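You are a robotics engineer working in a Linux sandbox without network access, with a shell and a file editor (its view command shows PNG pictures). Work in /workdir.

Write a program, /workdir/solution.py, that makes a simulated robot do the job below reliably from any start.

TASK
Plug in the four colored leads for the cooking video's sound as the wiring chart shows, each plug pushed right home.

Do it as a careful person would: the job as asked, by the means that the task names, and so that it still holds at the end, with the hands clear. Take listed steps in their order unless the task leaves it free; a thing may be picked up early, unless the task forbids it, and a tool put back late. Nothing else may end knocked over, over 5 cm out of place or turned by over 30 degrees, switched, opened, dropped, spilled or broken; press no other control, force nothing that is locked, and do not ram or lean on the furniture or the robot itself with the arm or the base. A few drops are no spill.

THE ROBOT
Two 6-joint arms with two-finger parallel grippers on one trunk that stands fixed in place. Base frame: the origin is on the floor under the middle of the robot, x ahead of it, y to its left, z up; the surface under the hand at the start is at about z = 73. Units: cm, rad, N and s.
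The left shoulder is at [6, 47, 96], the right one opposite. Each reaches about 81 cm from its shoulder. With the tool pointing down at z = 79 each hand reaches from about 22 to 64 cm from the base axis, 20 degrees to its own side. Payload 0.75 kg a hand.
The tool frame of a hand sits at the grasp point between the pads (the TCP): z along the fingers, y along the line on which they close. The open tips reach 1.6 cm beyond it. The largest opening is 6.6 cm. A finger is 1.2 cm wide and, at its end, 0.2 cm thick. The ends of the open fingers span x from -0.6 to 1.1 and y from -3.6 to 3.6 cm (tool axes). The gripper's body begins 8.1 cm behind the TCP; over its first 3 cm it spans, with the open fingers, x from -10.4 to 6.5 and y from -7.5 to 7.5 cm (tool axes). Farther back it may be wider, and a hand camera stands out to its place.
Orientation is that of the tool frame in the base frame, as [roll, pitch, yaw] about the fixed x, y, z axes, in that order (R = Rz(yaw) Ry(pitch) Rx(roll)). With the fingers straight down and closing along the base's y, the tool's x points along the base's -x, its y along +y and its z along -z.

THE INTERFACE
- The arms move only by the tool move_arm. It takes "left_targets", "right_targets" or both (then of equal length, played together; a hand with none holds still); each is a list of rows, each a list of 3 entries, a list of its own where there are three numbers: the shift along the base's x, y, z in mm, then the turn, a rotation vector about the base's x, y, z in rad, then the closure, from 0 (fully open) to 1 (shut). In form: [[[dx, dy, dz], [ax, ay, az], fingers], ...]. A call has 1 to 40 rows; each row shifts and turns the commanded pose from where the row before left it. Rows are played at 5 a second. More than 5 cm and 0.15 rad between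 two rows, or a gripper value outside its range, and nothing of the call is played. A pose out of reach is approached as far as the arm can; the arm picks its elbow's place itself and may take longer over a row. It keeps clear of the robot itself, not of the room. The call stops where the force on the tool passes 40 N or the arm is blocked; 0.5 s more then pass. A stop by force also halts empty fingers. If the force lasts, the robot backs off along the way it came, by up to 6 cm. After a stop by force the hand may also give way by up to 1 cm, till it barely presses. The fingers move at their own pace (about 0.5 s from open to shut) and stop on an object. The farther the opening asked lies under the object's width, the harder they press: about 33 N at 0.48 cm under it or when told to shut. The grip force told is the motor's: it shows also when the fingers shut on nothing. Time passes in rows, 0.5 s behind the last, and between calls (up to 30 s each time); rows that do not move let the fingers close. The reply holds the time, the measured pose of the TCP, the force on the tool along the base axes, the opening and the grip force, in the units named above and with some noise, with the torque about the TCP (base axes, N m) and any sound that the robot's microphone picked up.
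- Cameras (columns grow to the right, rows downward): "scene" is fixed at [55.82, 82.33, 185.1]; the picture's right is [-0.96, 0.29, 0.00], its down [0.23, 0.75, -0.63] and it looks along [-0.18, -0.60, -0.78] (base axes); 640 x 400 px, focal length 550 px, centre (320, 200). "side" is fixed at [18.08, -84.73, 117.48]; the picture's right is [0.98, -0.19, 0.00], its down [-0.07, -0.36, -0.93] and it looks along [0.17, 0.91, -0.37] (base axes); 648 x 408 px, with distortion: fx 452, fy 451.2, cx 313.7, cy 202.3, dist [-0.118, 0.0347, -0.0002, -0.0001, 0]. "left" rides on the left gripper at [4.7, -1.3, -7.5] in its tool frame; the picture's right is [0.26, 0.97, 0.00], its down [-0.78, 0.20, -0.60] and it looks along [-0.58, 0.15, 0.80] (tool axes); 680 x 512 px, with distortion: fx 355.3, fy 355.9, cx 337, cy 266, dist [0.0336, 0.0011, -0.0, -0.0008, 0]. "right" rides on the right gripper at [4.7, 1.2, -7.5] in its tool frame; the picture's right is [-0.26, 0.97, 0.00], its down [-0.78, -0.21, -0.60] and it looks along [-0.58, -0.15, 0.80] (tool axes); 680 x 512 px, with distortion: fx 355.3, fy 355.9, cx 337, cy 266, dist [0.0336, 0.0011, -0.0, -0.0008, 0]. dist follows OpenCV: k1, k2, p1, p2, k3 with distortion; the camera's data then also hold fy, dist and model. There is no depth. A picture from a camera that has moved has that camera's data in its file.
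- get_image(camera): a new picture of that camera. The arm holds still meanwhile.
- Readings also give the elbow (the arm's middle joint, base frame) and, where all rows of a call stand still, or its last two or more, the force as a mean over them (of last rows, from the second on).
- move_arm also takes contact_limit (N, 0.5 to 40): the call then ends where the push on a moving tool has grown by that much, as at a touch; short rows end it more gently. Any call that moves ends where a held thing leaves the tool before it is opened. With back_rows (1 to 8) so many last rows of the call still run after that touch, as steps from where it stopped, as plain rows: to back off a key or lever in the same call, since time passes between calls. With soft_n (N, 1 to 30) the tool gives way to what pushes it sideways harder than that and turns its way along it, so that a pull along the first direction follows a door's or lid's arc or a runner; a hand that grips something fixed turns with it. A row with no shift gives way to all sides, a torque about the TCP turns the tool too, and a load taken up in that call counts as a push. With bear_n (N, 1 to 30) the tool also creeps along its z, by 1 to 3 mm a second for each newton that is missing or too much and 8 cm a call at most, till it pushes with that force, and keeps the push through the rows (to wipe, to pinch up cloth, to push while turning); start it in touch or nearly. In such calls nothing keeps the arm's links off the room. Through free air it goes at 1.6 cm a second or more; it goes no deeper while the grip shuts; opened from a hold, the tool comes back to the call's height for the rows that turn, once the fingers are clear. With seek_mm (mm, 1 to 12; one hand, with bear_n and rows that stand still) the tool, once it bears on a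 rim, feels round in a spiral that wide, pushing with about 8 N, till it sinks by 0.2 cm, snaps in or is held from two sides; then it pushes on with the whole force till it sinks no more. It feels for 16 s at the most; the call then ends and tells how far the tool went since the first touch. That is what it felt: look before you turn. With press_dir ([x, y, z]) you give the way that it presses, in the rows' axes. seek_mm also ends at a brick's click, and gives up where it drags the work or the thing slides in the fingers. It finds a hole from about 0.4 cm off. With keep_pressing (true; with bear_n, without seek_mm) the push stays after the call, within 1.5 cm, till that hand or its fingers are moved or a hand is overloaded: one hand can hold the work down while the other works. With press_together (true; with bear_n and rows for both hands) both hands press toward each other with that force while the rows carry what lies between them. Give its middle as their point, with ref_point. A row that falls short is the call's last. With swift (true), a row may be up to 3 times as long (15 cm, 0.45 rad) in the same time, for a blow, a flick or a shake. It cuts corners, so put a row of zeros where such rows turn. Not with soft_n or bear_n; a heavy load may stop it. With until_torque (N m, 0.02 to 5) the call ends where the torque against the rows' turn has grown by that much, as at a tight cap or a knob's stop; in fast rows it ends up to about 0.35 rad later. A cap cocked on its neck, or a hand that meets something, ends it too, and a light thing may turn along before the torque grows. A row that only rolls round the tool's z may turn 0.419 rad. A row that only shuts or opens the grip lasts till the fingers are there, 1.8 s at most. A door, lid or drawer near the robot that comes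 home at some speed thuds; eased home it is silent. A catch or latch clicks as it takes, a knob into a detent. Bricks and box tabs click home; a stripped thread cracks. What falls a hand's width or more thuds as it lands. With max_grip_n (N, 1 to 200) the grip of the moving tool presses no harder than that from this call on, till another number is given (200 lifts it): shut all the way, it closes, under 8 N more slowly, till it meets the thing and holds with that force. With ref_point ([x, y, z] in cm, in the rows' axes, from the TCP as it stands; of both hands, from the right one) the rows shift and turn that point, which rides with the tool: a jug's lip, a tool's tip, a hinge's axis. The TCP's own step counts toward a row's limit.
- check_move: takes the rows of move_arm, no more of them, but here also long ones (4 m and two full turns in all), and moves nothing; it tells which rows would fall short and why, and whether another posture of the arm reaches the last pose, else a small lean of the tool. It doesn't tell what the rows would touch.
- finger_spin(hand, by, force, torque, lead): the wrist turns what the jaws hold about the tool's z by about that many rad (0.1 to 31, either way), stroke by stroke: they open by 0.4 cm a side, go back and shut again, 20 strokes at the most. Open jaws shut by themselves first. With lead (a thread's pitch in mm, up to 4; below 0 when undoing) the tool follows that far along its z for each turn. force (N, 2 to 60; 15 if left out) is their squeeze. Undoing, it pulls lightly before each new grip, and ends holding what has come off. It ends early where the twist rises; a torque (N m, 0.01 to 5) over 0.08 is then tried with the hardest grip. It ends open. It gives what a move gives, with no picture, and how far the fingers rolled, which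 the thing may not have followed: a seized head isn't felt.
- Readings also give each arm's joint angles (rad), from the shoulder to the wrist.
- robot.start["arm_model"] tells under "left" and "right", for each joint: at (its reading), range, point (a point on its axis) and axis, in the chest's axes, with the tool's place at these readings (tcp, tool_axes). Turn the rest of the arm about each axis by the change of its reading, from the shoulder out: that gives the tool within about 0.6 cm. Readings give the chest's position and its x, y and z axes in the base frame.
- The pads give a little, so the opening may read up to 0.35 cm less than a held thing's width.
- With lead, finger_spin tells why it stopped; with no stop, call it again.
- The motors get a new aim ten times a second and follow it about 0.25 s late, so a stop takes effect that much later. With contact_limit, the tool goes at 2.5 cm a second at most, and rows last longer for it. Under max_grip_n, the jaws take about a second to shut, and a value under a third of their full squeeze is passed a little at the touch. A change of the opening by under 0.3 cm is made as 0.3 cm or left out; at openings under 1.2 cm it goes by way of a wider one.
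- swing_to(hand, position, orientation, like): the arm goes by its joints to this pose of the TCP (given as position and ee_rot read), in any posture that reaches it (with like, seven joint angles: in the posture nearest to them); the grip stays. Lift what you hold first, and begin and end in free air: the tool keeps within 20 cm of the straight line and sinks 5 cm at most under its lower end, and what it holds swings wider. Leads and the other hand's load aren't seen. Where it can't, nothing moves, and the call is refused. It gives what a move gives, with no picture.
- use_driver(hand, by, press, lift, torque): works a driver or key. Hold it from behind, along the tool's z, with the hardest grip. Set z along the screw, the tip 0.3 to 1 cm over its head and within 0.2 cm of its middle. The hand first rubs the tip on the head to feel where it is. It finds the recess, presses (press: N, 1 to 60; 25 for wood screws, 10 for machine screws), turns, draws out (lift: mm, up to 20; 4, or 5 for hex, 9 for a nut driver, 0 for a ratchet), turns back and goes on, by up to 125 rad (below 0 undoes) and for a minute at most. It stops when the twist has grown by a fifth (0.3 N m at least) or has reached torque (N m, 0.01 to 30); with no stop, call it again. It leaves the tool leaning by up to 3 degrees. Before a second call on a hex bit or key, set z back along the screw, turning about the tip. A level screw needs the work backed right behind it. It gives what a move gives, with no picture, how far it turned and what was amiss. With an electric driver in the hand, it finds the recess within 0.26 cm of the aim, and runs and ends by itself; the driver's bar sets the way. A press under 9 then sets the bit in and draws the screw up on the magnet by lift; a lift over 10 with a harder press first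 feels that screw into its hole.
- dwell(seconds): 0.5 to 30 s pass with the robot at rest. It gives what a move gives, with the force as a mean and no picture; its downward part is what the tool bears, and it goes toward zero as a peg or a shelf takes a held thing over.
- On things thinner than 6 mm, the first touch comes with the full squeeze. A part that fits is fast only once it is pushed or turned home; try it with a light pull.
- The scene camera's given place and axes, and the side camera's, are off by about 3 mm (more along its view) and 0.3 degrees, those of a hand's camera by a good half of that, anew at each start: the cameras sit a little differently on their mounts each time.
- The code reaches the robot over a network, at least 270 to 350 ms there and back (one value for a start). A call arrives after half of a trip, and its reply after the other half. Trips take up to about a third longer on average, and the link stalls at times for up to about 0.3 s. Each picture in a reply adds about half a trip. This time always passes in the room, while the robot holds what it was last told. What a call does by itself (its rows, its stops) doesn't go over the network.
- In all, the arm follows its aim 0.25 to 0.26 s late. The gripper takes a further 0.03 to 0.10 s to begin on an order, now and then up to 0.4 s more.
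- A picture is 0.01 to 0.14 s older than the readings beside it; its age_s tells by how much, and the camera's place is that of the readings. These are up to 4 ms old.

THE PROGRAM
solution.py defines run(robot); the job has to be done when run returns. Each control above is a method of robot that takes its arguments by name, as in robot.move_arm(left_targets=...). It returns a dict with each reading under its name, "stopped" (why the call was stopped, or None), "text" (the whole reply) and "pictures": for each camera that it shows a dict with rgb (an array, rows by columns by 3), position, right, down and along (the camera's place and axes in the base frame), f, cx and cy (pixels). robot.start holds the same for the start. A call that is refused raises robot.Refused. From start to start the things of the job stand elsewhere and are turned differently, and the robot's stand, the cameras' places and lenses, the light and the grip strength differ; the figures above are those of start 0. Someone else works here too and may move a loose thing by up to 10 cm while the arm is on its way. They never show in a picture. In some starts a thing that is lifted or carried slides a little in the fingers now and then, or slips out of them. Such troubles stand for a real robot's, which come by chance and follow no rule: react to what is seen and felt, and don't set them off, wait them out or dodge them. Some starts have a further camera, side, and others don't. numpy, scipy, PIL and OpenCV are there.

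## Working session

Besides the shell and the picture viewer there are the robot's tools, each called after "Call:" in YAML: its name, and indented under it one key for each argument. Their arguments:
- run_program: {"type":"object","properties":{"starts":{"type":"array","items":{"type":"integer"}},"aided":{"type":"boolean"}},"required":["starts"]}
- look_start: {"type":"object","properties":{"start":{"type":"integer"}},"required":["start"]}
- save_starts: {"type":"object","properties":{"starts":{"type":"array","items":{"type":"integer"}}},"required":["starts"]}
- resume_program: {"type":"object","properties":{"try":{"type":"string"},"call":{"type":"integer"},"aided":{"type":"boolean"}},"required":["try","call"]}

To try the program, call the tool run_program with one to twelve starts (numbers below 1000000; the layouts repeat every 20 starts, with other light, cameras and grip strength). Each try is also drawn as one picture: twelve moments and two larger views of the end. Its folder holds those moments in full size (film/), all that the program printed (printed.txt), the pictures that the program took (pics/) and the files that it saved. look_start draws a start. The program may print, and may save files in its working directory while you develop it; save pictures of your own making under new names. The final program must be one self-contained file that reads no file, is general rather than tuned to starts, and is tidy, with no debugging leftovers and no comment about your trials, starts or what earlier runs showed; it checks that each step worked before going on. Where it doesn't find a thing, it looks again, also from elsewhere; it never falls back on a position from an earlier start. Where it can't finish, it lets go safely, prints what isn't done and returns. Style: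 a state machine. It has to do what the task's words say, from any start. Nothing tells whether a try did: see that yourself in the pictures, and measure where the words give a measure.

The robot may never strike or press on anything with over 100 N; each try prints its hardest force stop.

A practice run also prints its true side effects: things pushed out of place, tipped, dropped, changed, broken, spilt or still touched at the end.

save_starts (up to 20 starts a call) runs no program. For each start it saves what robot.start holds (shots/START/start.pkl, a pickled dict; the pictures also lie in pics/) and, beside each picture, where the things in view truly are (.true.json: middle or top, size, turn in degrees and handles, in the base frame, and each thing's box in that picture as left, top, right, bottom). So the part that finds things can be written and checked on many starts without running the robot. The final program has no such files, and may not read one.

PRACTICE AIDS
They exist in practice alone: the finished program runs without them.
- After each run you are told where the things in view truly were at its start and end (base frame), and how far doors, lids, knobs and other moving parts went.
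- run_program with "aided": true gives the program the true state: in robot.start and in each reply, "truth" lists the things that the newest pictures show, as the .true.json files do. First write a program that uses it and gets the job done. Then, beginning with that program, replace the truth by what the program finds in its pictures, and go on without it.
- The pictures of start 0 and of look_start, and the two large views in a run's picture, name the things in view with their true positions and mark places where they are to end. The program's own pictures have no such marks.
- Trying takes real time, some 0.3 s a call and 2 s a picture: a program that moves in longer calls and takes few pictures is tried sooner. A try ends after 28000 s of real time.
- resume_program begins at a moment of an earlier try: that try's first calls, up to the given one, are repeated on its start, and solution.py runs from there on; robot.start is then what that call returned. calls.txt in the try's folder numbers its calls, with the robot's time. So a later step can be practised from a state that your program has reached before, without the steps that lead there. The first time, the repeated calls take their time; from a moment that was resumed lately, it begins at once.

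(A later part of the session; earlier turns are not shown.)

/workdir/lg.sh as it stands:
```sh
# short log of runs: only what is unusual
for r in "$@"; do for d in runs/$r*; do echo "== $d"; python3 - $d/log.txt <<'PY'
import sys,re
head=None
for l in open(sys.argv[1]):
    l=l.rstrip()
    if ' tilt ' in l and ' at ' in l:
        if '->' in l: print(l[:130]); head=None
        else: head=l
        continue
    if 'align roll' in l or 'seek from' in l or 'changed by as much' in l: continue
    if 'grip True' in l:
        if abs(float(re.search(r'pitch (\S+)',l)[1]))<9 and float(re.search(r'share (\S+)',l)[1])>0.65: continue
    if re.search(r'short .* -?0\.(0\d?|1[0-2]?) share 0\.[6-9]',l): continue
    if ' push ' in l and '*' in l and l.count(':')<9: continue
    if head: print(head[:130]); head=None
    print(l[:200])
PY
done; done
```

Call:
run_program:
  starts: [67,53,54,55,57,58,59,61,64,87,60,56]

```text
start 67: the program ran to its end; ended at 750 s after 377 calls; force stops 1, the hardest at 40 N; side effects: none; picture: runs/038_start67/film.png
truly, at the start (base frame, cm): red lead middle [26.3, 16.9, 73.2]; red plug middle [35.4, 26.3, 73.7], turned -62.0 degrees; red plug middle [38.7, 18.4, 73.7], turned -64.0 degrees; blue lead middle [31.6, 3.6, 73.5]; blue plug middle [45.2, 4.0, 73.7], turned -104.0 degrees; blue plug middle [41.2, -2.7, 73.7], turned -102.0 degrees; green lead middle [33.6, -12.1, 73.4]; green plug middle [45.0, -8.4, 73.6], turned -95.0 degrees; green plug middle [45.0, -16.6, 73.6], turned -91.0 degrees; yellow lead middle [30.4, -27.1, 73.3]; yellow plug middle [41.7, -24.1, 73.6], turned -93.0 degrees; yellow plug middle [41.2, -31.9, 73.6], turned -95.0 degrees; first mixer knob middle [57.0, 7.8, 81.4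], turned to 0.0 degrees (shut 0.0, open 270.0); second mixer knob middle [57.0, 3.8, 81.4], turned to 0.0 degrees (shut 0.0, open 270.0); mixer phones knob middle [57.0, -0.1, 81.4], turned to 0.0 degrees (shut 0.0, open 270.0); mixer line knob middle [57.0, -4.1, 81.4], turned to 0.0 degrees (shut 0.0, open 270.0)
truly, at the end (base frame, cm): red lead middle [40.4, 20.5, 74.9]; red plug middle [52.3, 30.0, 77.6], turned -90.0 degrees; red plug middle [52.3, 9.0, 77.6], turned -90.0 degrees; blue lead middle [42.1, 6.5, 75.3]; blue plug middle [52.3, 19.0, 77.6], turned -90.0 degrees; blue plug middle [52.3, 4.0, 77.6], turned -90.0 degrees; green lead middle [41.5, -8.4, 75.2]; green plug middle [51.5, -6.0, 77.6], turned -90.0 degrees; green plug middle [51.5, -20.3, 77.6], turned -91.0 degrees; yellow lead middle [40.7, -24.0, 75.2]; yellow plug middle [51.2, -11.0, 77.7], turned -89.0 degrees; yellow plug middle [51.3, -34.7, 77.6], turned -90.0 degrees; bean jar middle [30.6, -52.5, 78.2], turned -107.0 degrees; bean jar middle [30.6, -61.5, 78.2], turned -90.0 degrees; bean jar middle [30.6, -70.5, 78.2], turned -73.0 degrees; vented sprouter lid middle [47.8, 61.2, 74.5], turned 1.0 degrees
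truly, parts that move: first mixer knob turns from 0 (shut) to 270 (open) degrees: 0 at the start, 0 to 0 on the way, 0 at the end; second mixer knob turns from 0 (shut) to 270 (open) degrees: 0 at the start, 0 to 0 on the way, 0 at the end; mixer phones knob turns from 0 (shut) to 270 (open) degrees: 0 at the start, 0 to 0 on the way, 0 at the end; mixer line knob turns from 0 (shut) to 270 (open) degrees: 0 at the start, 0 to 0 on the way, 0 at the end

start 53: the program ran to its end; ended at 635 s after 320 calls; force stops 2, the hardest at 40 N; side effects: none; picture: runs/038_start53/film.png
truly, at the start (base frame, cm): red lead middle [27.8, 19.1, 73.3]; red plug middle [38.2, 26.5, 73.7], turned -73.0 degrees; red plug middle [40.6, 18.8, 73.7], turned -73.0 degrees; blue lead middle [32.2, -0.9, 73.3]; blue plug middle [43.5, 5.1, 73.7], turned -80.0 degrees; blue plug middle [44.8, -2.8, 73.7], turned -80.0 degrees; green lead middle [34.3, -22.7, 73.3]; green plug middle [44.7, -16.8, 73.6], turned -80.0 degrees; green plug middle [46.1, -24.6, 73.6], turned -80.0 degrees; yellow lead middle [32.4, -45.7, 73.3]; yellow plug middle [42.9, -40.3, 73.6], turned -82.0 degrees; yellow plug middle [43.9, -48.2, 73.6], turned -82.0 degrees; first mixer knob middle [57.0, 2.8, 81.4], turned to 0.0 degrees (shut 0.0, open 270.0); second mixer knob middle [57.0, -1.2, 81.4], turned to 0.0 degrees (shut 0.0, open 270.0); mixer phones knob middle [57.0, -5.1, 81.4], turned to 0.0 degrees (shut 0.0, open 270.0); mixer line knob middle [57.0, -9.1, 81.4], turned to 0.0 degrees (shut 0.0, open 270.0)
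truly, at the end (base frame, cm): red lead middle [40.5, 14.6, 75.2]; red plug middle [52.3, 25.0, 77.6], turned -90.0 degrees; red plug middle [52.3, 4.0, 77.6], turned -90.0 degrees; blue lead middle [40.5, 6.4, 74.7]; blue plug middle [52.3, 14.0, 77.6], turned -90.0 degrees; blue plug middle [52.3, -1.0, 77.6], turned -90.0 degrees; green lead middle [40.4, -18.0, 74.8]; green plug middle [51.5, -11.0, 77.6], turned -90.0 degrees; green plug middle [51.5, -25.3, 77.6], turned -90.0 degrees; yellow lead middle [40.7, -27.8, 75.2]; yellow plug middle [51.3, -16.0, 77.6], turned -89.0 degrees; yellow plug middle [51.3, -39.7, 77.6], turned -90.0 degrees; bean jar middle [30.6, -57.5, 78.2], turned -107.0 degrees; bean jar middle [30.6, -66.5, 78.2], turned -90.0 degrees; vented sprouter lid middle [47.8, 56.2, 74.5], turned 1.0 degrees; siphon cap middle [43.0, 67.2, 75.1], turned -90.0 degrees
truly, parts that move: first mixer knob turns from 0 (shut) to 270 (open) degrees: 0 at the start, 0 to 0 on the way, 0 at the end; second mixer knob turns from 0 (shut) to 270 (open) degrees: 0 at the start, 0 to 0 on the way, 0 at the end; mixer phones knob turns from 0 (shut) to 270 (open) degrees: 0 at the start, 0 to 0 on the way, 0 at the end; mixer line knob turns from 0 (shut) to 270 (open) degrees: 0 at the start, 0 to 0 on the way, 0 at the end

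start 54: the program ran to its end; ended at 650 s after 324 calls; force stops 7, the hardest at 41 N; side effects: none; picture: runs/038_start54/film.png
truly, at the start (base frame, cm): red lead middle [32.5, 31.7, 73.3]; red plug middle [43.8, 37.6, 73.7], turned -80.0 degrees; red plug middle [45.1, 29.8, 73.7], turned -80.0 degrees; blue lead middle [33.9, 11.0, 73.3]; blue plug middle [43.8, 19.0, 73.7], turned -70.0 degrees; blue plug middle [46.6, 11.5, 73.7], turned -70.0 degrees; green lead middle [35.1, -21.8, 73.3]; green plug middle [43.8, -13.5, 73.6], turned -66.0 degrees; green plug middle [47.1, -20.8, 73.6], turned -66.0 degrees; yellow lead middle [25.2, -33.4, 73.1]; yellow plug middle [35.1, -27.1, 73.7], turned -77.0 degrees; yellow plug middle [36.8, -34.9, 73.6], turned -77.0 degrees; mixer line knob middle [57.0, -4.1, 81.4], turned to 0.0 degrees (shut 0.0, open 270.0); first mixer knob middle [57.0, 7.8, 81.4], turned to 0.0 degrees (shut 0.0, open 270.0); second mixer knob middle [57.0, 3.8, 81.4], turned to 0.0 degrees (shut 0.0, open 270.0); mixer phones knob middle [57.0, -0.1, 81.4], turned to 0.0 degrees (shut 0.0, open 270.0)
truly, at the end (base frame, cm): red lead middle [40.5, 19.4, 75.1]; red plug middle [52.3, 30.0, 77.6], turned -89.0 degrees; red plug middle [52.3, 9.0, 77.6], turned -90.0 degrees; blue lead middle [40.3, 11.6, 74.9]; blue plug middle [52.3, 19.0, 77.6], turned -90.0 degrees; blue plug middle [52.3, 4.0, 77.6], turned -90.0 degrees; green lead middle [40.3, -13.4, 74.9]; green plug middle [51.5, -6.0, 77.6], turned -90.0 degrees; green plug middle [51.5, -20.3, 77.6], turned -90.0 degrees; yellow lead middle [40.6, -23.1, 74.9]; yellow plug middle [51.3, -11.0, 77.7], turned -90.0 degrees; yellow plug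 middle [51.3, -34.7, 77.5], turned -90.0 degrees; bean jar middle [30.6, -52.5, 78.2], turned -107.0 degrees; bean jar middle [30.6, -61.5, 78.2], turned -90.0 degrees; bean jar middle [30.6, -70.5, 78.2], turned -73.0 degrees; vented sprouter lid middle [47.8, 61.2, 74.5], turned 1.0 degrees
truly, parts that move: mixer line knob turns from 0 (shut) to 270 (open) degrees: 0 at the start, 0 to 0 on the way, 0 at the end; first mixer knob turns from 0 (shut) to 270 (open) degrees: 0 at the start, 0 to 0 on the way, 0 at the end; second mixer knob turns from 0 (shut) to 270 (open) degrees: 0 at the start, 0 to 0 on the way, 0 at the end; mixer phones knob turns from 0 (shut) to 270 (open) degrees: 0 at the start, 0 to 0 on the way, 0 at the end

start 55: the program ran to its end; ended at 590 s after 288 calls; force stops 1, the hardest at 40 N; side effects: none; picture: runs/038_start55/film.png
truly, at the start (base frame, cm): red lead middle [26.2, 25.0, 73.3]; red plug middle [38.7, 22.6, 73.7], turned -119.0 degrees; red plug middle [34.8, 15.6, 73.7], turned -119.0 degrees; blue lead middle [27.4, -6.3, 73.3]; blue plug middle [40.2, -6.4, 73.7], turned -109.0 degrees; blue plug middle [37.6, -14.0, 73.7], turned -109.0 degrees; green lead middle [28.9, -31.8, 73.3]; green plug middle [39.7, -26.6, 73.6], turned -84.0 degrees; green plug middle [40.6, -34.5, 73.6], turned -84.0 degrees; yellow lead middle [29.3, -46.3, 73.4]; yellow plug middle [41.1, -44.9, 73.6], turned -102.0 degrees; yellow plug middle [39.2, -52.7, 73.6], turned -104.0 degrees; first mixer knob middle [52.0, -2.2, 81.4], turned to 0.0 degrees (shut 0.0, open 270.0); second mixer knob middle [52.0, -6.2, 81.4], turned to 0.0 degrees (shut 0.0, open 270.0); mixer phones knob middle [52.0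, -10.1, 81.4], turned to 0.0 degrees (shut 0.0, open 270.0); mixer line knob middle [52.0, -14.1, 81.4], turned to 0.0 degrees (shut 0.0, open 270.0)
truly, at the end (base frame, cm): red lead middle [35.5, 9.3, 75.1]; red plug middle [47.3, 20.0, 77.6], turned -90.0 degrees; red plug middle [47.3, -1.0, 77.6], turned -90.0 degrees; blue lead middle [35.3, 2.1, 74.8]; blue plug middle [47.3, 9.0, 77.6], turned -90.0 degrees; blue plug middle [47.3, -6.0, 77.6], turned -90.0 degrees; green lead middle [35.4, -23.0, 74.8]; green plug middle [46.5, -16.0, 77.6], turned -90.0 degrees; green plug middle [46.5, -30.3, 77.6], turned -90.0 degrees; yellow lead middle [35.6, -32.8, 75.3]; yellow plug middle [46.3, -21.0, 77.6], turned -89.0 degrees; yellow plug middle [46.3, -44.7, 77.6], turned -90.0 degrees; vented sprouter lid middle [42.8, 51.2, 74.5], turned 1.0 degrees; bean jar middle [25.6, -62.5, 78.2], turned -107.0 degrees; siphon cap middle [38.0, 62.2, 75.1], turned -90.0 degrees; mixer line knob middle [52.0, -14.1, 81.4], turned to 0.0 degrees (shut 0.0, open 270.0)
truly, parts that move: first mixer knob turns from 0 (shut) to 270 (open) degrees: 0 at the start, 0 to 0 on the way, 0 at the end; second mixer knob turns from 0 (shut) to 270 (open) degrees: 0 at the start, 0 to 0 on the way, 0 at the end; mixer phones knob turns from 0 (shut) to 270 (open) degrees: 0 at the start, 0 to 0 on the way, 0 at the end; mixer line knob turns from 0 (shut) to 270 (open) degrees: 0 at the start, 0 to 0 on the way, 0 at the end

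start 57: the program ran to its end; ended at 595 s after 312 calls; force stops 2, the hardest at 40 N; side effects: none; picture: runs/038_start57/film.png
truly, at the start (base frame, cm): red lead middle [33.2, 36.1, 73.3]; red plug middle [45.9, 36.4, 73.7], turned -107.0 degrees; red plug middle [43.6, 28.7, 73.7], turned -107.0 degrees; blue lead middle [31.7, 3.5, 73.3]; blue plug middle [41.9, 11.2, 73.7], turned -72.0 degrees; blue plug middle [44.3, 3.7, 73.7], turned -71.0 degrees; green lead middle [35.6, -10.6, 73.5]; green plug middle [46.6, -5.3, 73.6], turned -81.0 degrees; green plug middle [47.2, -13.4, 73.6], turned -84.0 degrees; yellow lead middle [32.6, -23.6, 73.3]; yellow plug middle [44.4, -23.2, 73.6], turned -109.0 degrees; yellow plug middle [41.9, -30.8, 73.6], turned -109.0 degrees; mixer line knob middle [57.0, -4.1, 81.4], turned to 0.0 degrees (shut 0.0, open 270.0); mixer phones knob middle [57.0, -0.1, 81.4], turned to 0.0 degrees (shut 0.0, open 270.0); second mixer knob middle [57.0, 3.8, 81.4], turned to 0.0 degrees (shut 0.0, open 270.0); first mixer knob middle [57.0, 7.8, 81.4], turned to 0.0 degrees (shut 0.0, open 270.0)
truly, at the end (base frame, cm): red lead middle [40.5, 19.4, 75.2]; red plug middle [52.3, 30.0, 77.6], turned -90.0 degrees; red plug middle [52.3, 9.0, 77.6], turned -90.0 degrees; blue lead middle [40.4, 11.6, 74.9]; blue plug middle [52.3, 19.0, 77.6], turned -90.0 degrees; blue plug middle [52.3, 4.0, 77.6], turned -90.0 degrees; green lead middle [41.6, -8.7, 75.2]; green plug middle [51.5, -6.0, 77.6], turned -90.0 degrees; green plug middle [51.5, -20.3, 77.6], turned -90.0 degrees; yellow lead middle [40.6, -23.9, 75.0]; yellow plug middle [51.3, -11.0, 77.6], turned -90.0 degrees; yellow plug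 middle [51.3, -34.7, 77.6], turned -90.0 degrees; bean jar middle [30.6, -52.5, 78.2], turned -107.0 degrees; bean jar middle [30.6, -61.5, 78.2], turned -90.0 degrees; bean jar middle [30.6, -70.5, 78.2], turned -73.0 degrees; vented sprouter lid middle [47.8, 61.2, 74.5], turned 1.0 degrees
truly, parts that move: mixer line knob turns from 0 (shut) to 270 (open) degrees: 0 at the start, 0 to 0 on the way, 0 at the end; mixer phones knob turns from 0 (shut) to 270 (open) degrees: 0 at the start, 0 to 0 on the way, 0 at the end; second mixer knob turns from 0 (shut) to 270 (open) degrees: 0 at the start, 0 to 0 on the way, 0 at the end; first mixer knob turns from 0 (shut) to 270 (open) degrees: 0 at the start, 0 to 0 on the way, 0 at the end

start 58: the program ran to its end; ended at 605 s after 305 calls; force stops 1, the hardest at 40 N; side effects: none; picture: runs/038_start58/film.png
truly, at the start (base frame, cm): red lead middle [31.6, 27.5, 73.3]; red plug middle [40.3, 36.8, 73.7], turned -61.0 degrees; red plug middle [44.1, 29.8, 73.7], turned -61.0 degrees; blue lead middle [33.2, 3.0, 73.3]; blue plug middle [45.7, 5.9, 73.7], turned -92.0 degrees; blue plug middle [45.1, -2.2, 73.7], turned -96.0 degrees; green lead middle [31.4, -11.1, 73.3]; green plug middle [42.6, -6.4, 73.7], turned -83.0 degrees; green plug middle [43.1, -14.5, 73.6], turned -89.0 degrees; yellow lead middle [32.3, -40.4, 73.3]; yellow plug middle [39.1, -30.8, 73.6], turned -55.0 degrees; yellow plug middle [43.7, -37.3, 73.6], turned -55.0 degrees; mixer line knob middle [57.0, -4.1, 81.4], turned to 0.0 degrees (shut 0.0, open 270.0); mixer phones knob middle [57.0, -0.1, 81.4], turned to 0.0 degrees (shut 0.0, open 270.0); first mixer knob middle [57.0, 7.8, 81.4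], turned to 0.0 degrees (shut 0.0, open 270.0); second mixer knob middle [57.0, 3.8, 81.4], turned to 0.0 degrees (shut 0.0, open 270.0)
truly, at the end (base frame, cm): red lead middle [40.6, 19.2, 75.0]; red plug middle [52.3, 30.0, 77.6], turned -90.0 degrees; red plug middle [52.3, 9.0, 77.6], turned -90.0 degrees; blue lead middle [40.7, 9.6, 74.9]; blue plug middle [52.3, 19.0, 77.6], turned -90.0 degrees; blue plug middle [52.3, 4.0, 77.6], turned -90.0 degrees; green lead middle [40.8, -10.7, 74.9]; green plug middle [51.5, -6.0, 77.6], turned -90.0 degrees; green plug middle [51.5, -20.3, 77.6], turned -90.0 degrees; yellow lead middle [40.7, -22.6, 75.0]; yellow plug middle [51.3, -11.0, 77.6], turned -90.0 degrees; yellow plug middle [51.3, -34.6, 77.6], turned -92.0 degrees; bean jar middle [30.6, -52.5, 78.2], turned -107.0 degrees; bean jar middle [30.6, -61.5, 78.2], turned -90.0 degrees; bean jar middle [30.6, -70.5, 78.2], turned -73.0 degrees; vented sprouter lid middle [47.8, 61.2, 74.5], turned 1.0 degrees
truly, parts that move: mixer line knob turns from 0 (shut) to 270 (open) degrees: 0 at the start, 0 to 0 on the way, 0 at the end; mixer phones knob turns from 0 (shut) to 270 (open) degrees: 0 at the start, 0 to 0 on the way, 0 at the end; first mixer knob turns from 0 (shut) to 270 (open) degrees: 0 at the start, 0 to 0 on the way, 0 at the end; second mixer knob turns from 0 (shut) to 270 (open) degrees: 0 at the start, 0 to 0 on the way, 0 at the end

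start 59: the program ran to its end; ended at 611 s after 306 calls; force stops 1, the hardest at 40 N; side effects: none; picture: runs/038_start59/film.png
truly, at the start (base frame, cm): red lead middle [28.0, 37.6, 73.3]; red plug middle [38.7, 44.4, 73.7], turned -76.0 degrees; red plug middle [40.7, 36.6, 73.7], turned -76.0 degrees; blue lead middle [33.0, 9.4, 73.3]; blue plug middle [43.5, 16.3, 73.7], turned -72.0 degrees; blue plug middle [45.9, 8.6, 73.7], turned -72.0 degrees; green lead middle [27.9, -5.8, 73.3]; green plug middle [38.1, 0.6, 73.6], turned -77.0 degrees; green plug middle [39.9, -7.2, 73.6], turned -77.0 degrees; yellow lead middle [32.8, -25.1, 73.3]; yellow plug middle [41.2, -16.9, 73.6], turned -66.0 degrees; yellow plug middle [44.5, -24.2, 73.6], turned -66.0 degrees; first mixer knob middle [57.0, 17.8, 81.4], turned to 0.0 degrees (shut 0.0, open 270.0); second mixer knob middle [57.0, 13.9, 81.4], turned to 0.0 degrees (shut 0.0, open 270.0); mixer line knob middle [57.0, 5.9, 81.4], turned to 0.0 degrees (shut 0.0, open 270.0); mixer phones knob middle [57.0, 9.9, 81.4], turned to 0.0 degrees (shut 0.0, open 270.0)
truly, at the end (base frame, cm): red lead middle [40.5, 29.5, 75.1]; red plug middle [52.3, 40.0, 77.6], turned -90.0 degrees; red plug middle [52.3, 19.0, 77.6], turned -90.0 degrees; blue lead middle [40.4, 22.6, 74.9]; blue plug middle [52.3, 29.0, 77.6], turned -90.0 degrees; blue plug middle [52.3, 14.0, 77.6], turned -90.0 degrees; green lead middle [40.4, -2.9, 74.8]; green plug middle [51.5, 4.0, 77.6], turned -90.0 degrees; green plug middle [51.5, -10.3, 77.6], turned -90.0 degrees; yellow lead middle [40.7, -12.7, 75.1]; yellow plug middle [51.2, -1.0, 77.6], turned -89.0 degrees; yellow plug middle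 [51.3, -24.7, 77.6], turned -90.0 degrees; bean jar middle [30.6, -42.5, 78.2], turned -107.0 degrees; bean jar middle [30.6, -51.5, 78.2], turned -90.0 degrees; bean jar middle [30.6, -60.5, 78.2], turned -73.0 degrees; jar rack middle [48.3, -55.0, 79.2], turned -90.0 degrees
truly, parts that move: first mixer knob turns from 0 (shut) to 270 (open) degrees: 0 at the start, 0 to 0 on the way, 0 at the end; second mixer knob turns from 0 (shut) to 270 (open) degrees: 0 at the start, 0 to 0 on the way, 0 at the end; mixer line knob turns from 0 (shut) to 270 (open) degrees: 0 at the start, 0 to 0 on the way, 0 at the end; mixer phones knob turns from 0 (shut) to 270 (open) degrees: 0 at the start, 0 to 0 on the way, 0 at the end

start 61: the program ran to its end; ended at 655 s after 333 calls; force stops 5, the hardest at 40 N; side effects: none; picture: runs/038_start61/film.png
truly, at the start (base frame, cm): red lead middle [27.8, 18.5, 73.3]; red plug middle [39.5, 23.5, 73.7], turned -85.0 degrees; red plug middle [40.1, 15.5, 73.7], turned -85.0 degrees; blue lead middle [26.9, -7.7, 73.1]; blue plug middle [38.2, -0.2, 73.7], turned -66.0 degrees; blue plug middle [41.4, -7.5, 73.7], turned -66.0 degrees; green lead middle [28.4, -22.7, 73.3]; green plug middle [36.1, -13.4, 73.6], turned -60.0 degrees; green plug middle [40.1, -20.4, 73.6], turned -54.0 degrees; yellow lead middle [35.4, -37.5, 73.4]; yellow plug middle [42.7, -28.1, 73.6], turned -57.0 degrees; yellow plug middle [47.0, -34.9, 73.6], turned -58.0 degrees; first mixer knob middle [57.0, 2.8, 81.4], turned to 0.0 degrees (shut 0.0, open 270.0); second mixer knob middle [57.0, -1.2, 81.4], turned to 0.0 degrees (shut 0.0, open 270.0); mixer phones knob middle [57.0, -5.1, 81.4], turned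 to 0.0 degrees (shut 0.0, open 270.0); mixer line knob middle [57.0, -9.1, 81.4], turned to 0.0 degrees (shut 0.0, open 270.0)
truly, at the end (base frame, cm): red lead middle [40.6, 14.6, 74.9]; red plug middle [52.3, 25.0, 77.6], turned -90.0 degrees; red plug middle [52.3, 4.0, 77.6], turned -91.0 degrees; blue lead middle [39.2, 8.2, 75.2]; blue plug middle [52.3, 14.0, 77.6], turned -90.0 degrees; blue plug middle [52.3, -1.0, 77.6], turned -90.0 degrees; green lead middle [40.5, -18.0, 74.8]; green plug middle [51.5, -11.0, 77.6], turned -90.0 degrees; green plug middle [51.5, -25.3, 77.6], turned -90.0 degrees; yellow lead middle [40.7, -27.9, 75.0]; yellow plug middle [51.3, -16.0, 77.6], turned -90.0 degrees; yellow plug middle [51.3, -39.7, 77.6], turned -90.0 degrees; bean jar middle [30.6, -57.5, 78.2], turned -107.0 degrees; bean jar middle [30.6, -66.5, 78.2], turned -90.0 degrees; vented sprouter lid middle [47.8, 56.2, 74.5], turned 1.0 degrees; mixer line knob middle [57.0, -9.1, 81.4], turned to 0.0 degrees (shut 0.0, open 270.0)
truly, parts that move: first mixer knob turns from 0 (shut) to 270 (open) degrees: 0 at the start, 0 to 0 on the way, 0 at the end; second mixer knob turns from 0 (shut) to 270 (open) degrees: 0 at the start, 0 to 0 on the way, 0 at the end; mixer phones knob turns from 0 (shut) to 270 (open) degrees: 0 at the start, 0 to 0 on the way, 0 at the end; mixer line knob turns from 0 (shut) to 270 (open) degrees: 0 at the start, 0 to 0 on the way, 0 at the end

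start 64: the program ran to its end; ended at 632 s after 318 calls; force stops 1, the hardest at 40 N; side effects: none; picture: runs/038_start64/film.png
truly, at the start (base frame, cm): red lead middle [28.2, 29.8, 73.3]; red plug middle [36.1, 39.7, 73.7], turned -57.0 degrees; red plug middle [40.4, 33.0, 73.7], turned -57.0 degrees; blue lead middle [28.4, 8.4, 73.3]; blue plug middle [38.5, 15.4, 73.7], turned -73.0 degrees; blue plug middle [41.2, 7.9, 73.7], turned -74.0 degrees; green lead middle [27.3, -10.8, 73.4]; green plug middle [37.7, -4.1, 73.6], turned -74.0 degrees; green plug middle [38.8, -11.8, 73.7], turned -82.0 degrees; yellow lead middle [29.0, -18.0, 73.3]; yellow plug middle [40.6, -15.7, 73.6], turned -98.0 degrees; yellow plug middle [39.5, -23.6, 73.6], turned -98.0 degrees; first mixer knob middle [52.0, 12.8, 81.4], turned to 0.0 degrees (shut 0.0, open 270.0); second mixer knob middle [52.0, 8.8, 81.4], turned to 0.0 degrees (shut 0.0, open 270.0); mixer phones knob middle [52.0, 4.9, 81.4], turned to 0.0 degrees (shut 0.0, open 270.0); mixer line knob middle [52.0, 0.9, 81.4], turned to 0.0 degrees (shut 0.0, open 270.0)
truly, at the end (base frame, cm): red lead middle [35.5, 24.0, 74.7]; red plug middle [47.3, 35.0, 77.6], turned -90.0 degrees; red plug middle [47.3, 14.0, 77.6], turned -90.0 degrees; blue lead middle [35.3, 16.6, 74.8]; blue plug middle [47.3, 24.0, 77.6], turned -90.0 degrees; blue plug middle [47.3, 9.0, 77.6], turned -90.0 degrees; green lead middle [35.6, -7.8, 74.9]; green plug middle [46.5, -1.0, 77.6], turned -90.0 degrees; green plug middle [46.5, -15.3, 77.6], turned -90.0 degrees; yellow lead middle [35.6, -18.0, 75.1]; yellow plug middle [46.3, -6.0, 77.6], turned -89.0 degrees; yellow plug middle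 [46.3, -29.7, 77.6], turned -91.0 degrees; bean jar middle [25.6, -47.5, 78.2], turned -107.0 degrees; bean jar middle [25.6, -56.5, 78.2], turned -90.0 degrees; bean jar middle [25.6, -65.5, 78.2], turned -73.0 degrees; first mixer knob middle [52.0, 12.8, 81.4], turned to 0.0 degrees (shut 0.0, open 270.0)
truly, parts that move: first mixer knob turns from 0 (shut) to 270 (open) degrees: 0 at the start, 0 to 0 on the way, 0 at the end; second mixer knob turns from 0 (shut) to 270 (open) degrees: 0 at the start, 0 to 0 on the way, 0 at the end; mixer phones knob turns from 0 (shut) to 270 (open) degrees: 0 at the start, 0 to 0 on the way, 0 at the end; mixer line knob turns from 0 (shut) to 270 (open) degrees: 0 at the start, 0 to 0 on the way, 0 at the end

start 87: the program ran to its end; ended at 820 s after 427 calls; force stops 0; side effects: none; picture: runs/038_start87/film.png
truly, at the start (base frame, cm): red lead middle [26.2, 16.9, 73.2]; red plug middle [35.4, 26.3, 73.7], turned -62.0 degrees; red plug middle [38.7, 18.4, 73.7], turned -64.0 degrees; blue lead middle [31.6, 3.6, 73.5]; blue plug middle [45.2, 4.0, 73.7], turned -104.0 degrees; blue plug middle [41.2, -2.6, 73.7], turned -102.0 degrees; green lead middle [33.6, -12.0, 73.4]; green plug middle [45.0, -8.3, 73.6], turned -95.0 degrees; green plug middle [45.0, -16.6, 73.6], turned -91.0 degrees; yellow lead middle [30.4, -27.1, 73.3]; yellow plug middle [41.7, -24.0, 73.6], turned -93.0 degrees; yellow plug middle [41.2, -31.9, 73.6], turned -95.0 degrees; first mixer knob middle [57.0, 7.8, 81.4], turned to 0.0 degrees (shut 0.0, open 270.0); second mixer knob middle [57.0, 3.9, 81.4], turned to 0.0 degrees (shut 0.0, open 270.0); mixer phones knob middle [57.1, -0.1, 81.4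], turned to 0.0 degrees (shut 0.0, open 270.0); mixer line knob middle [57.1, -4.1, 81.4], turned to 0.0 degrees (shut 0.0, open 270.0)
truly, at the end (base frame, cm): red lead middle [40.4, 20.5, 74.9]; red plug middle [52.3, 30.0, 77.6], turned -90.0 degrees; red plug middle [52.3, 9.0, 77.6], turned -90.0 degrees; blue lead middle [42.4, 6.6, 75.3]; blue plug middle [52.3, 19.0, 77.6], turned -90.0 degrees; blue plug middle [52.3, 4.0, 77.6], turned -90.0 degrees; green lead middle [42.4, -9.0, 75.2]; green plug middle [51.5, -6.0, 77.6], turned -89.0 degrees; green plug middle [51.5, -20.2, 77.6], turned -91.0 degrees; yellow lead middle [41.0, -25.0, 75.0]; yellow plug middle [51.2, -11.0, 77.7], turned -89.0 degrees; yellow plug middle [51.3, -34.7, 77.6], turned -90.0 degrees; bean jar middle [30.6, -52.5, 78.2], turned -107.0 degrees; bean jar middle [30.6, -61.5, 78.2], turned -90.0 degrees; bean jar middle [30.6, -70.5, 78.2], turned -73.0 degrees; jar rack middle [48.3, -65.0, 79.2], turned -90.0 degrees
truly, parts that move: first mixer knob turns from 0 (shut) to 270 (open) degrees: 0 at the start, 0 to 0 on the way, 0 at the end; second mixer knob turns from 0 (shut) to 270 (open) degrees: 0 at the start, 0 to 0 on the way, 0 at the end; mixer phones knob turns from 0 (shut) to 270 (open) degrees: 0 at the start, 0 to 0 on the way, 0 at the end; mixer line knob turns from 0 (shut) to 270 (open) degrees: 0 at the start, 0 to 0 on the way, 0 at the end

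start 60: the program ran to its end; ended at 571 s after 310 calls; force stops 4, the hardest at 40 N; side effects: none; picture: runs/038_start60/film.png
truly, at the start (base frame, cm): red lead middle [24.9, 27.4, 73.1]; red plug middle [36.7, 32.1, 73.7], turned -86.0 degrees; red plug middle [37.2, 24.1, 73.7], turned -86.0 degrees; blue lead middle [29.2, 7.8, 73.4]; blue plug middle [42.0, 14.8, 73.7], turned -77.0 degrees; blue plug middle [40.4, 5.7, 73.8], turned -80.0 degrees; green lead middle [33.5, -5.4, 73.3]; green plug middle [45.5, -6.2, 73.6], turned -112.0 degrees; green plug middle [42.3, -13.5, 73.6], turned -113.0 degrees; yellow lead middle [27.8, -23.8, 73.2]; yellow plug middle [39.0, -27.6, 73.6], turned -128.0 degrees; yellow plug middle [34.1, -33.8, 73.6], turned -128.0 degrees; mixer line knob middle [57.0, 0.9, 81.4], turned to 0.0 degrees (shut 0.0, open 270.0); mixer phones knob middle [57.0, 4.9, 81.4], turned to 0.0 degrees (shut 0.0, open 270.0); first mixer knob middle [57.0, 12.8, 81.4], turned to 0.0 degrees (shut 0.0, open 270.0); second mixer knob middle [57.0, 8.8, 81.4], turned to 0.0 degrees (shut 0.0, open 270.0)
truly, at the end (base frame, cm): red lead middle [40.5, 24.4, 74.8]; red plug middle [52.3, 35.0, 77.6], turned -90.0 degrees; red plug middle [52.3, 14.0, 77.6], turned -90.0 degrees; blue lead middle [40.3, 16.4, 74.9]; blue plug middle [52.3, 24.0, 77.6], turned -90.0 degrees; blue plug middle [52.3, 9.0, 77.6], turned -90.0 degrees; green lead middle [40.3, -7.9, 74.8]; green plug middle [51.5, -1.0, 77.6], turned -90.0 degrees; green plug middle [51.5, -15.3, 77.6], turned -90.0 degrees; yellow lead middle [40.6, -17.7, 75.2]; yellow plug middle [51.3, -6.0, 77.6], turned -90.0 degrees; yellow plug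 middle [51.3, -29.7, 77.6], turned -90.0 degrees; bean jar middle [30.6, -47.5, 78.2], turned -107.0 degrees; bean jar middle [30.6, -56.5, 78.2], turned -90.0 degrees; bean jar middle [30.6, -65.5, 78.2], turned -73.0 degrees; jar rack middle [48.3, -60.0, 79.2], turned -90.0 degrees
truly, parts that move: mixer line knob turns from 0 (shut) to 270 (open) degrees: 0 at the start, 0 to 0 on the way, 0 at the end; mixer phones knob turns from 0 (shut) to 270 (open) degrees: 0 at the start, 0 to 0 on the way, 0 at the end; first mixer knob turns from 0 (shut) to 270 (open) degrees: 0 at the start, 0 to 0 on the way, 0 at the end; second mixer knob turns from 0 (shut) to 270 (open) degrees: 0 at the start, 0 to 0 on the way, 0 at the end

start 56: the program ran to its end; ended at 600 s after 291 calls; force stops 1, the hardest at 40 N; side effects: none; picture: runs/038_start56/film.png
truly, at the start (base frame, cm): red lead middle [29.1, 34.7, 73.3]; red plug middle [41.3, 38.4, 73.7], turned -92.0 degrees; red plug middle [41.1, 30.4, 73.7], turned -92.0 degrees; blue lead middle [31.2, 8.9, 73.4]; blue plug middle [42.7, 15.1, 73.7], turned -80.0 degrees; blue plug middle [43.7, 7.0, 73.7], turned -80.0 degrees; green lead middle [31.5, -5.5, 73.3]; green plug middle [43.0, -2.2, 73.6], turned -95.0 degrees; green plug middle [42.5, -10.3, 73.6], turned -94.0 degrees; yellow lead middle [29.7, -27.0, 73.3]; yellow plug middle [41.5, -26.4, 73.6], turned -107.0 degrees; yellow plug middle [39.2, -34.1, 73.6], turned -107.0 degrees; mixer line knob middle [57.0, 0.9, 81.4], turned to 0.0 degrees (shut 0.0, open 270.0); first mixer knob middle [57.0, 12.8, 81.4], turned to 0.0 degrees (shut 0.0, open 270.0); mixer phones knob middle [57.0, 4.9, 81.4], turned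 to 0.0 degrees (shut 0.0, open 270.0); second mixer knob middle [57.0, 8.9, 81.4], turned to 0.0 degrees (shut 0.0, open 270.0)
truly, at the end (base frame, cm): red lead middle [40.5, 24.1, 74.8]; red plug middle [52.2, 35.0, 77.6], turned -90.0 degrees; red plug middle [52.3, 14.0, 77.6], turned -90.0 degrees; blue lead middle [40.3, 17.2, 74.9]; blue plug middle [52.3, 24.0, 77.6], turned -90.0 degrees; blue plug middle [52.3, 9.0, 77.6], turned -90.0 degrees; green lead middle [40.3, -7.9, 74.9]; green plug middle [51.5, -1.0, 77.6], turned -90.0 degrees; green plug middle [51.5, -15.3, 77.6], turned -90.0 degrees; yellow lead middle [40.6, -17.8, 75.1]; yellow plug middle [51.3, -6.0, 77.6], turned -89.0 degrees; yellow plug middle [51.3, -29.7, 77.6], turned -90.0 degrees; bean jar middle [30.6, -47.5, 78.2], turned -107.0 degrees; bean jar middle [30.6, -56.5, 78.2], turned -90.0 degrees; bean jar middle [30.6, -65.5, 78.2], turned -73.0 degrees; jar rack middle [48.3, -60.0, 79.2], turned -90.0 degrees
truly, parts that move: mixer line knob turns from 0 (shut) to 270 (open) degrees: 0 at the start, 0 to 0 on the way, 0 at the end; first mixer knob turns from 0 (shut) to 270 (open) degrees: 0 at the start, 0 to 0 on the way, 0 at the end; mixer phones knob turns from 0 (shut) to 270 (open) degrees: 0 at the start, 0 to 0 on the way, 0 at the end; second mixer knob turns from 0 (shut) to 270 (open) degrees: 0 at the start, 0 to 0 on the way, 0 at the end
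```

```bash
cd /workdir && sh lg.sh 038 | cut -c1-220 | head -80; wc -l src/*.py; cat build.sh
```

```text
== runs/038_start53
[38 c181 t352] battery 12 V right tilt 8 at [ -8.8 -52.2   0.7] 7
[39 c183 t358] !! battery 12 V: the plug does not lie as it did
[45 c216 t425] mixer MIC 1 left tilt 0 at [-13.   14.6   0.8] 16 ('->', array([-13.  ,  25.64]), np.float64(25.0), 'ROOM')
[48 c232 t448] blue microphone OUT left tilt 41 at [-10.2   1.1   0.8] 9
[52 c262 t514]    push 12:1.11(11,0,-1) 12:1.06(18,-5,0) 15:0.97(14,2,0) 18:0.83(18,2,1) 21:0.61(19,2,1) 24:0.38(25,1,1) 27:0.13(25,0,4) 30:-0.18(25,-1,4)* 30:-0.27(34,-4,-5)* to [3.21 0.   0.05]
[53 c266 t520] mixer MIC 1 left tilt 29 at [-12.7  25.4   0.8] 33
[54 c268 t524]    way in [(1, 0), (0, -1.5)] True
[57 c298 t591]    push 12:0.89(11,-1,0) 15:0.86(10,5,1) 18:0.84(21,-6,2) 21:0.58(17,1,3) 21:0.55(22,-3,2) 24:0.43(22,-3,3) 27:0.07(23,-4,5) 27:-0.20(21,-4,3)* 27:-0.23(31,-12,1)* to [ 3.19 -0.09 -0.1 
[66 c320 t635] end dict_values([0, 1, 0, 0, 0, 0, 0, 1])
== runs/038_start54
[28 c118 t223] red microphone OUT left tilt 35 at [-9.7 28.6  0.7] 8
[29 c120 t228] !! red microphone OUT: the plug does not lie as it did
[40 c186 t354] battery 12 V right tilt 8 at [-15.9 -43.9   0.7] 12
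[45 c218 t428]    short battery 12 V 0.18 share 0.92
[45 c218 t428] !! regrip battery 12 V
[45 c237 t475]    stop stopped in row 2 (right hand): the force on the tool passed its limit at 41 N (the readings are from
[46 c240 t480]    push 8:0.10(17,1,-2) 11:0.08(24,2,-5) 14:0.07(23,1,-1) 17:0.03(27,1,-2) 20:0.02(23,0,-4) 23:0.01(34,1,-3) 26:-0.00(35,1,-3) 29:0.04(1,0,-1)S 27:0.04(1,0,-1)S 25:0.04(2,2,-1)S 23:-0.0
[53 c271 t533] mixer POWER right tilt 35 at [-17.6 -36.1   0.7] 12
[54 c273 t537] !! mixer POWER: the plug does not lie as it did
[55 c278 t544] mixer POWER right tilt 41 at [-15.3 -27.3   0.7] 69
[68 c324 t650] end dict_values([1, 0, 0, 0, 0, 0, 1, 1])
== runs/038_start55
[22 c85 t166] red microphone OUT left tilt 8 at [-9.8 24.1  0.8] -29
[23 c87 t170] !! red microphone OUT: the plug does not lie as it did
[51 c236 t482] battery 12 V right tilt 8 at [ -8.4 -51.6   0.7] -14
[52 c238 t488] !! battery 12 V: the plug does not lie as it did
[53 c243 t495] battery 12 V right tilt 29 at [ -8.3 -50.5   0.7] -73
[66 c288 t590] end dict_values([1, 0, 0, 0, 0, 0, 0, 1])
== runs/038_start56
[48 c238 t481] battery 12 V right tilt 35 at [-13.6 -48.1   0.8] -17
[49 c240 t486] !! battery 12 V: the plug does not lie as it did
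[50 c245 t494] battery 12 V right tilt 29 at [-13.1 -47.5   0.7] -72
[63 c291 t600] end dict_values([0, 0, 0, 0, 0, 0, 0, 1])
== runs/038_start57
[28 c120 t228] red microphone OUT left tilt 15 at [-7.7 27.6  0.7] -16
[29 c122 t233] !! red microphone OUT: the plug does not lie as it did
[45 c218 t419] mixer POWER right tilt 8 at [ -8.3 -32.2   0.7] -19 ('->', array([ -9.  , -36.15]), np.float64(-25.0), 'ROOM')
[54 c264 t495] mixer POWER right tilt 29 at [ -8.7 -36.3   0.8] -27
[68 c312 t595] end dict_values([1, 0, 0, 0, 0, 0, 1, 0])
== runs/038_start58
[33 c156 t294] mixer LINE right tilt 29 at [-10.3 -15.4   0.7] 7
[34 c158 t297] !! mixer LINE: the plug does not lie as it did
[35 c163 t304] mixer LINE right tilt 35 at [ -4.2 -12.8   0.7] -16
[37 c173 t318]    grip True [-0.15 -0.07  1.35] pitch 11.4 share 0.85 ring True gap 1.18 tip [-1.72  1.42 -2.27]
[38 c177 t324]    grip True [-0.11 -0.07  1.34] pitch 11.5 share 0.86 ring True gap 1.18 tip [-2.51  0.91 -0.76]
[39 c184 t348]    grip True [-0.06 -0.06  1.26] pitch 9.7 share 0.88 ring False gap 1.18 tip [ 0.94 -0.02  0.03]
[50 c252 t490] battery 12 V right tilt 35 at [ -9.  -46.3   0.7] 35
[51 c254 t496] !! battery 12 V: the plug does not lie as it did
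[52 c259 t502] battery 12 V right tilt 29 at [ -8.8 -45.3   0.7] -59
[65 c305 t605] end dict_values([0, 0, 0, 0, 1, 0, 0, 1])
== runs/038_start59
[22 c87 t175] red microphone OUT left tilt 29 at [-15.   25.2   0.7] 15
[23 c89 t180] !! red microphone OUT: the plug does not lie as it did
[29 c125 t244] mixer MIC 2 left tilt 29 at [ -7.7 -10.7   0.8] 18
[30 c127 t248] !! mixer MIC 2: the plug does not lie as it did
[52 c253 t497] battery 12 V right tilt 15 at [ -8.1 -43.2   0.7] 25
[53 c255 t502] !! battery 12 V: the plug does not lie as it did
[54 c260 t510] battery 12 V right tilt 22 at [ -7.9 -42.5   0.7] -47
[67 c306 t611] end dict_values([1, 0, 0, 1, 0, 0, 0, 1])
== runs/038_start60
[17 c58 t103] mixer MIC 2 left tilt 29 at [-13.4  -8.5   0.8] 10
[21 c90 t171]    push 12:1.19(16,-5,2) 15:1.17(16,2,1) 18:1.13(24,-4,4) 21:0.99(27,-6,3) 24:0.95(33,-11,0) 27:0.78(27,-5,4) 30:0.75(-2,1,-1)S 28:0.74(-2,2,-1)S 26:-0.01(26,-6,6)* 26:-0.14(34,-13,-2)* 
[37 c179 t327] battery 12 V right tilt 29 at [-18.7 -47.9   0.6] -38
[38 c181 t332] !! battery 12 V: the plug does not lie as it did
[44 c213 t389] mixer MIC 1 left tilt 0 at [-16.6  10.1   0.7] 4 ('->', array([-13.  ,  17.14]), np.float64(25.0), 'ROOM')
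[53 c260 t465] mixer MIC 1 left tilt 35 at [-12.3  17.1   0.8] 12
[66 c310 t571] end dict_values([0, 1, 0, 0, 0, 0, 0, 1])
== runs/038_start61
[23 c85 t159] blue microphone OUT right tilt 15 at [-15.5  -4.5   0.8] 23 ('->', array([-13.  ,  -7.54]), np.float64(-25.0), 'ROOM
[36 c170 t328] mixer MIC 2 right tilt 22 at [-12.3 -11.8   0.9] 25
[37 c172 t332] !! mixer MIC 2: the plug does not lie as it did
[38 c177 t339] mixer MIC 2 right tilt 29 at [-11.8 -11.3   0.8] -28
[42 c212 t419]    push 12:0.98(8,-5,2) 15:0.99(21,9,5) 18:0.96(20,2,0) 21:0.93(20,1,1) 24:0.82(21,3,2) 27:0.78(0,0,0)S 25:0.70(31,13,3) 28:0.71(0,-1,0)S 26:0.69(-1,0,0)S 24:0.62(23,6,1) 27:0.64(0,0,0)
[48 c243 t469] mixer POWER right tilt 0 at [-10.1 -32.1   0.7] 34 ('->', array([ -9.  , -36.05]), np.float64(-25.0), 'ROOM')
[57 c288 t558] mixer POWER right tilt 35 at [ -8.6 -36.2   0.7] -11
[70 c333 t654] end dict_values([0, 0, 1, 1, 0, 0, 1, 0])
== runs/038_start64
[12 c27 t51] blue microphone OUT left tilt 41 at [-10.1   1.2   0.8] 17
[14 c37 t65]    grip False [0.05 0.   1.55] pitch 0.0 share 0.65 ring False gap 1.39 tip [-5.73 -7.23 -1.89]
  244 src/arm.py
  140 src/calib.py
   96 src/core.py
  110 src/dev.py
    2 src/e1.py
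    8 src/e2.py
   22 src/exp.py
  490 src/job.py
  105 src/plan.py
  291 src/vision.py
 1508 total
cd /workdir; cat src/core.py src/vision.py src/calib.py src/arm.py src/plan.py src/job.py > solution.py; [ "$1" = dev ] && cat src/dev.py >> solution.py; python3 -c "import solution"
```

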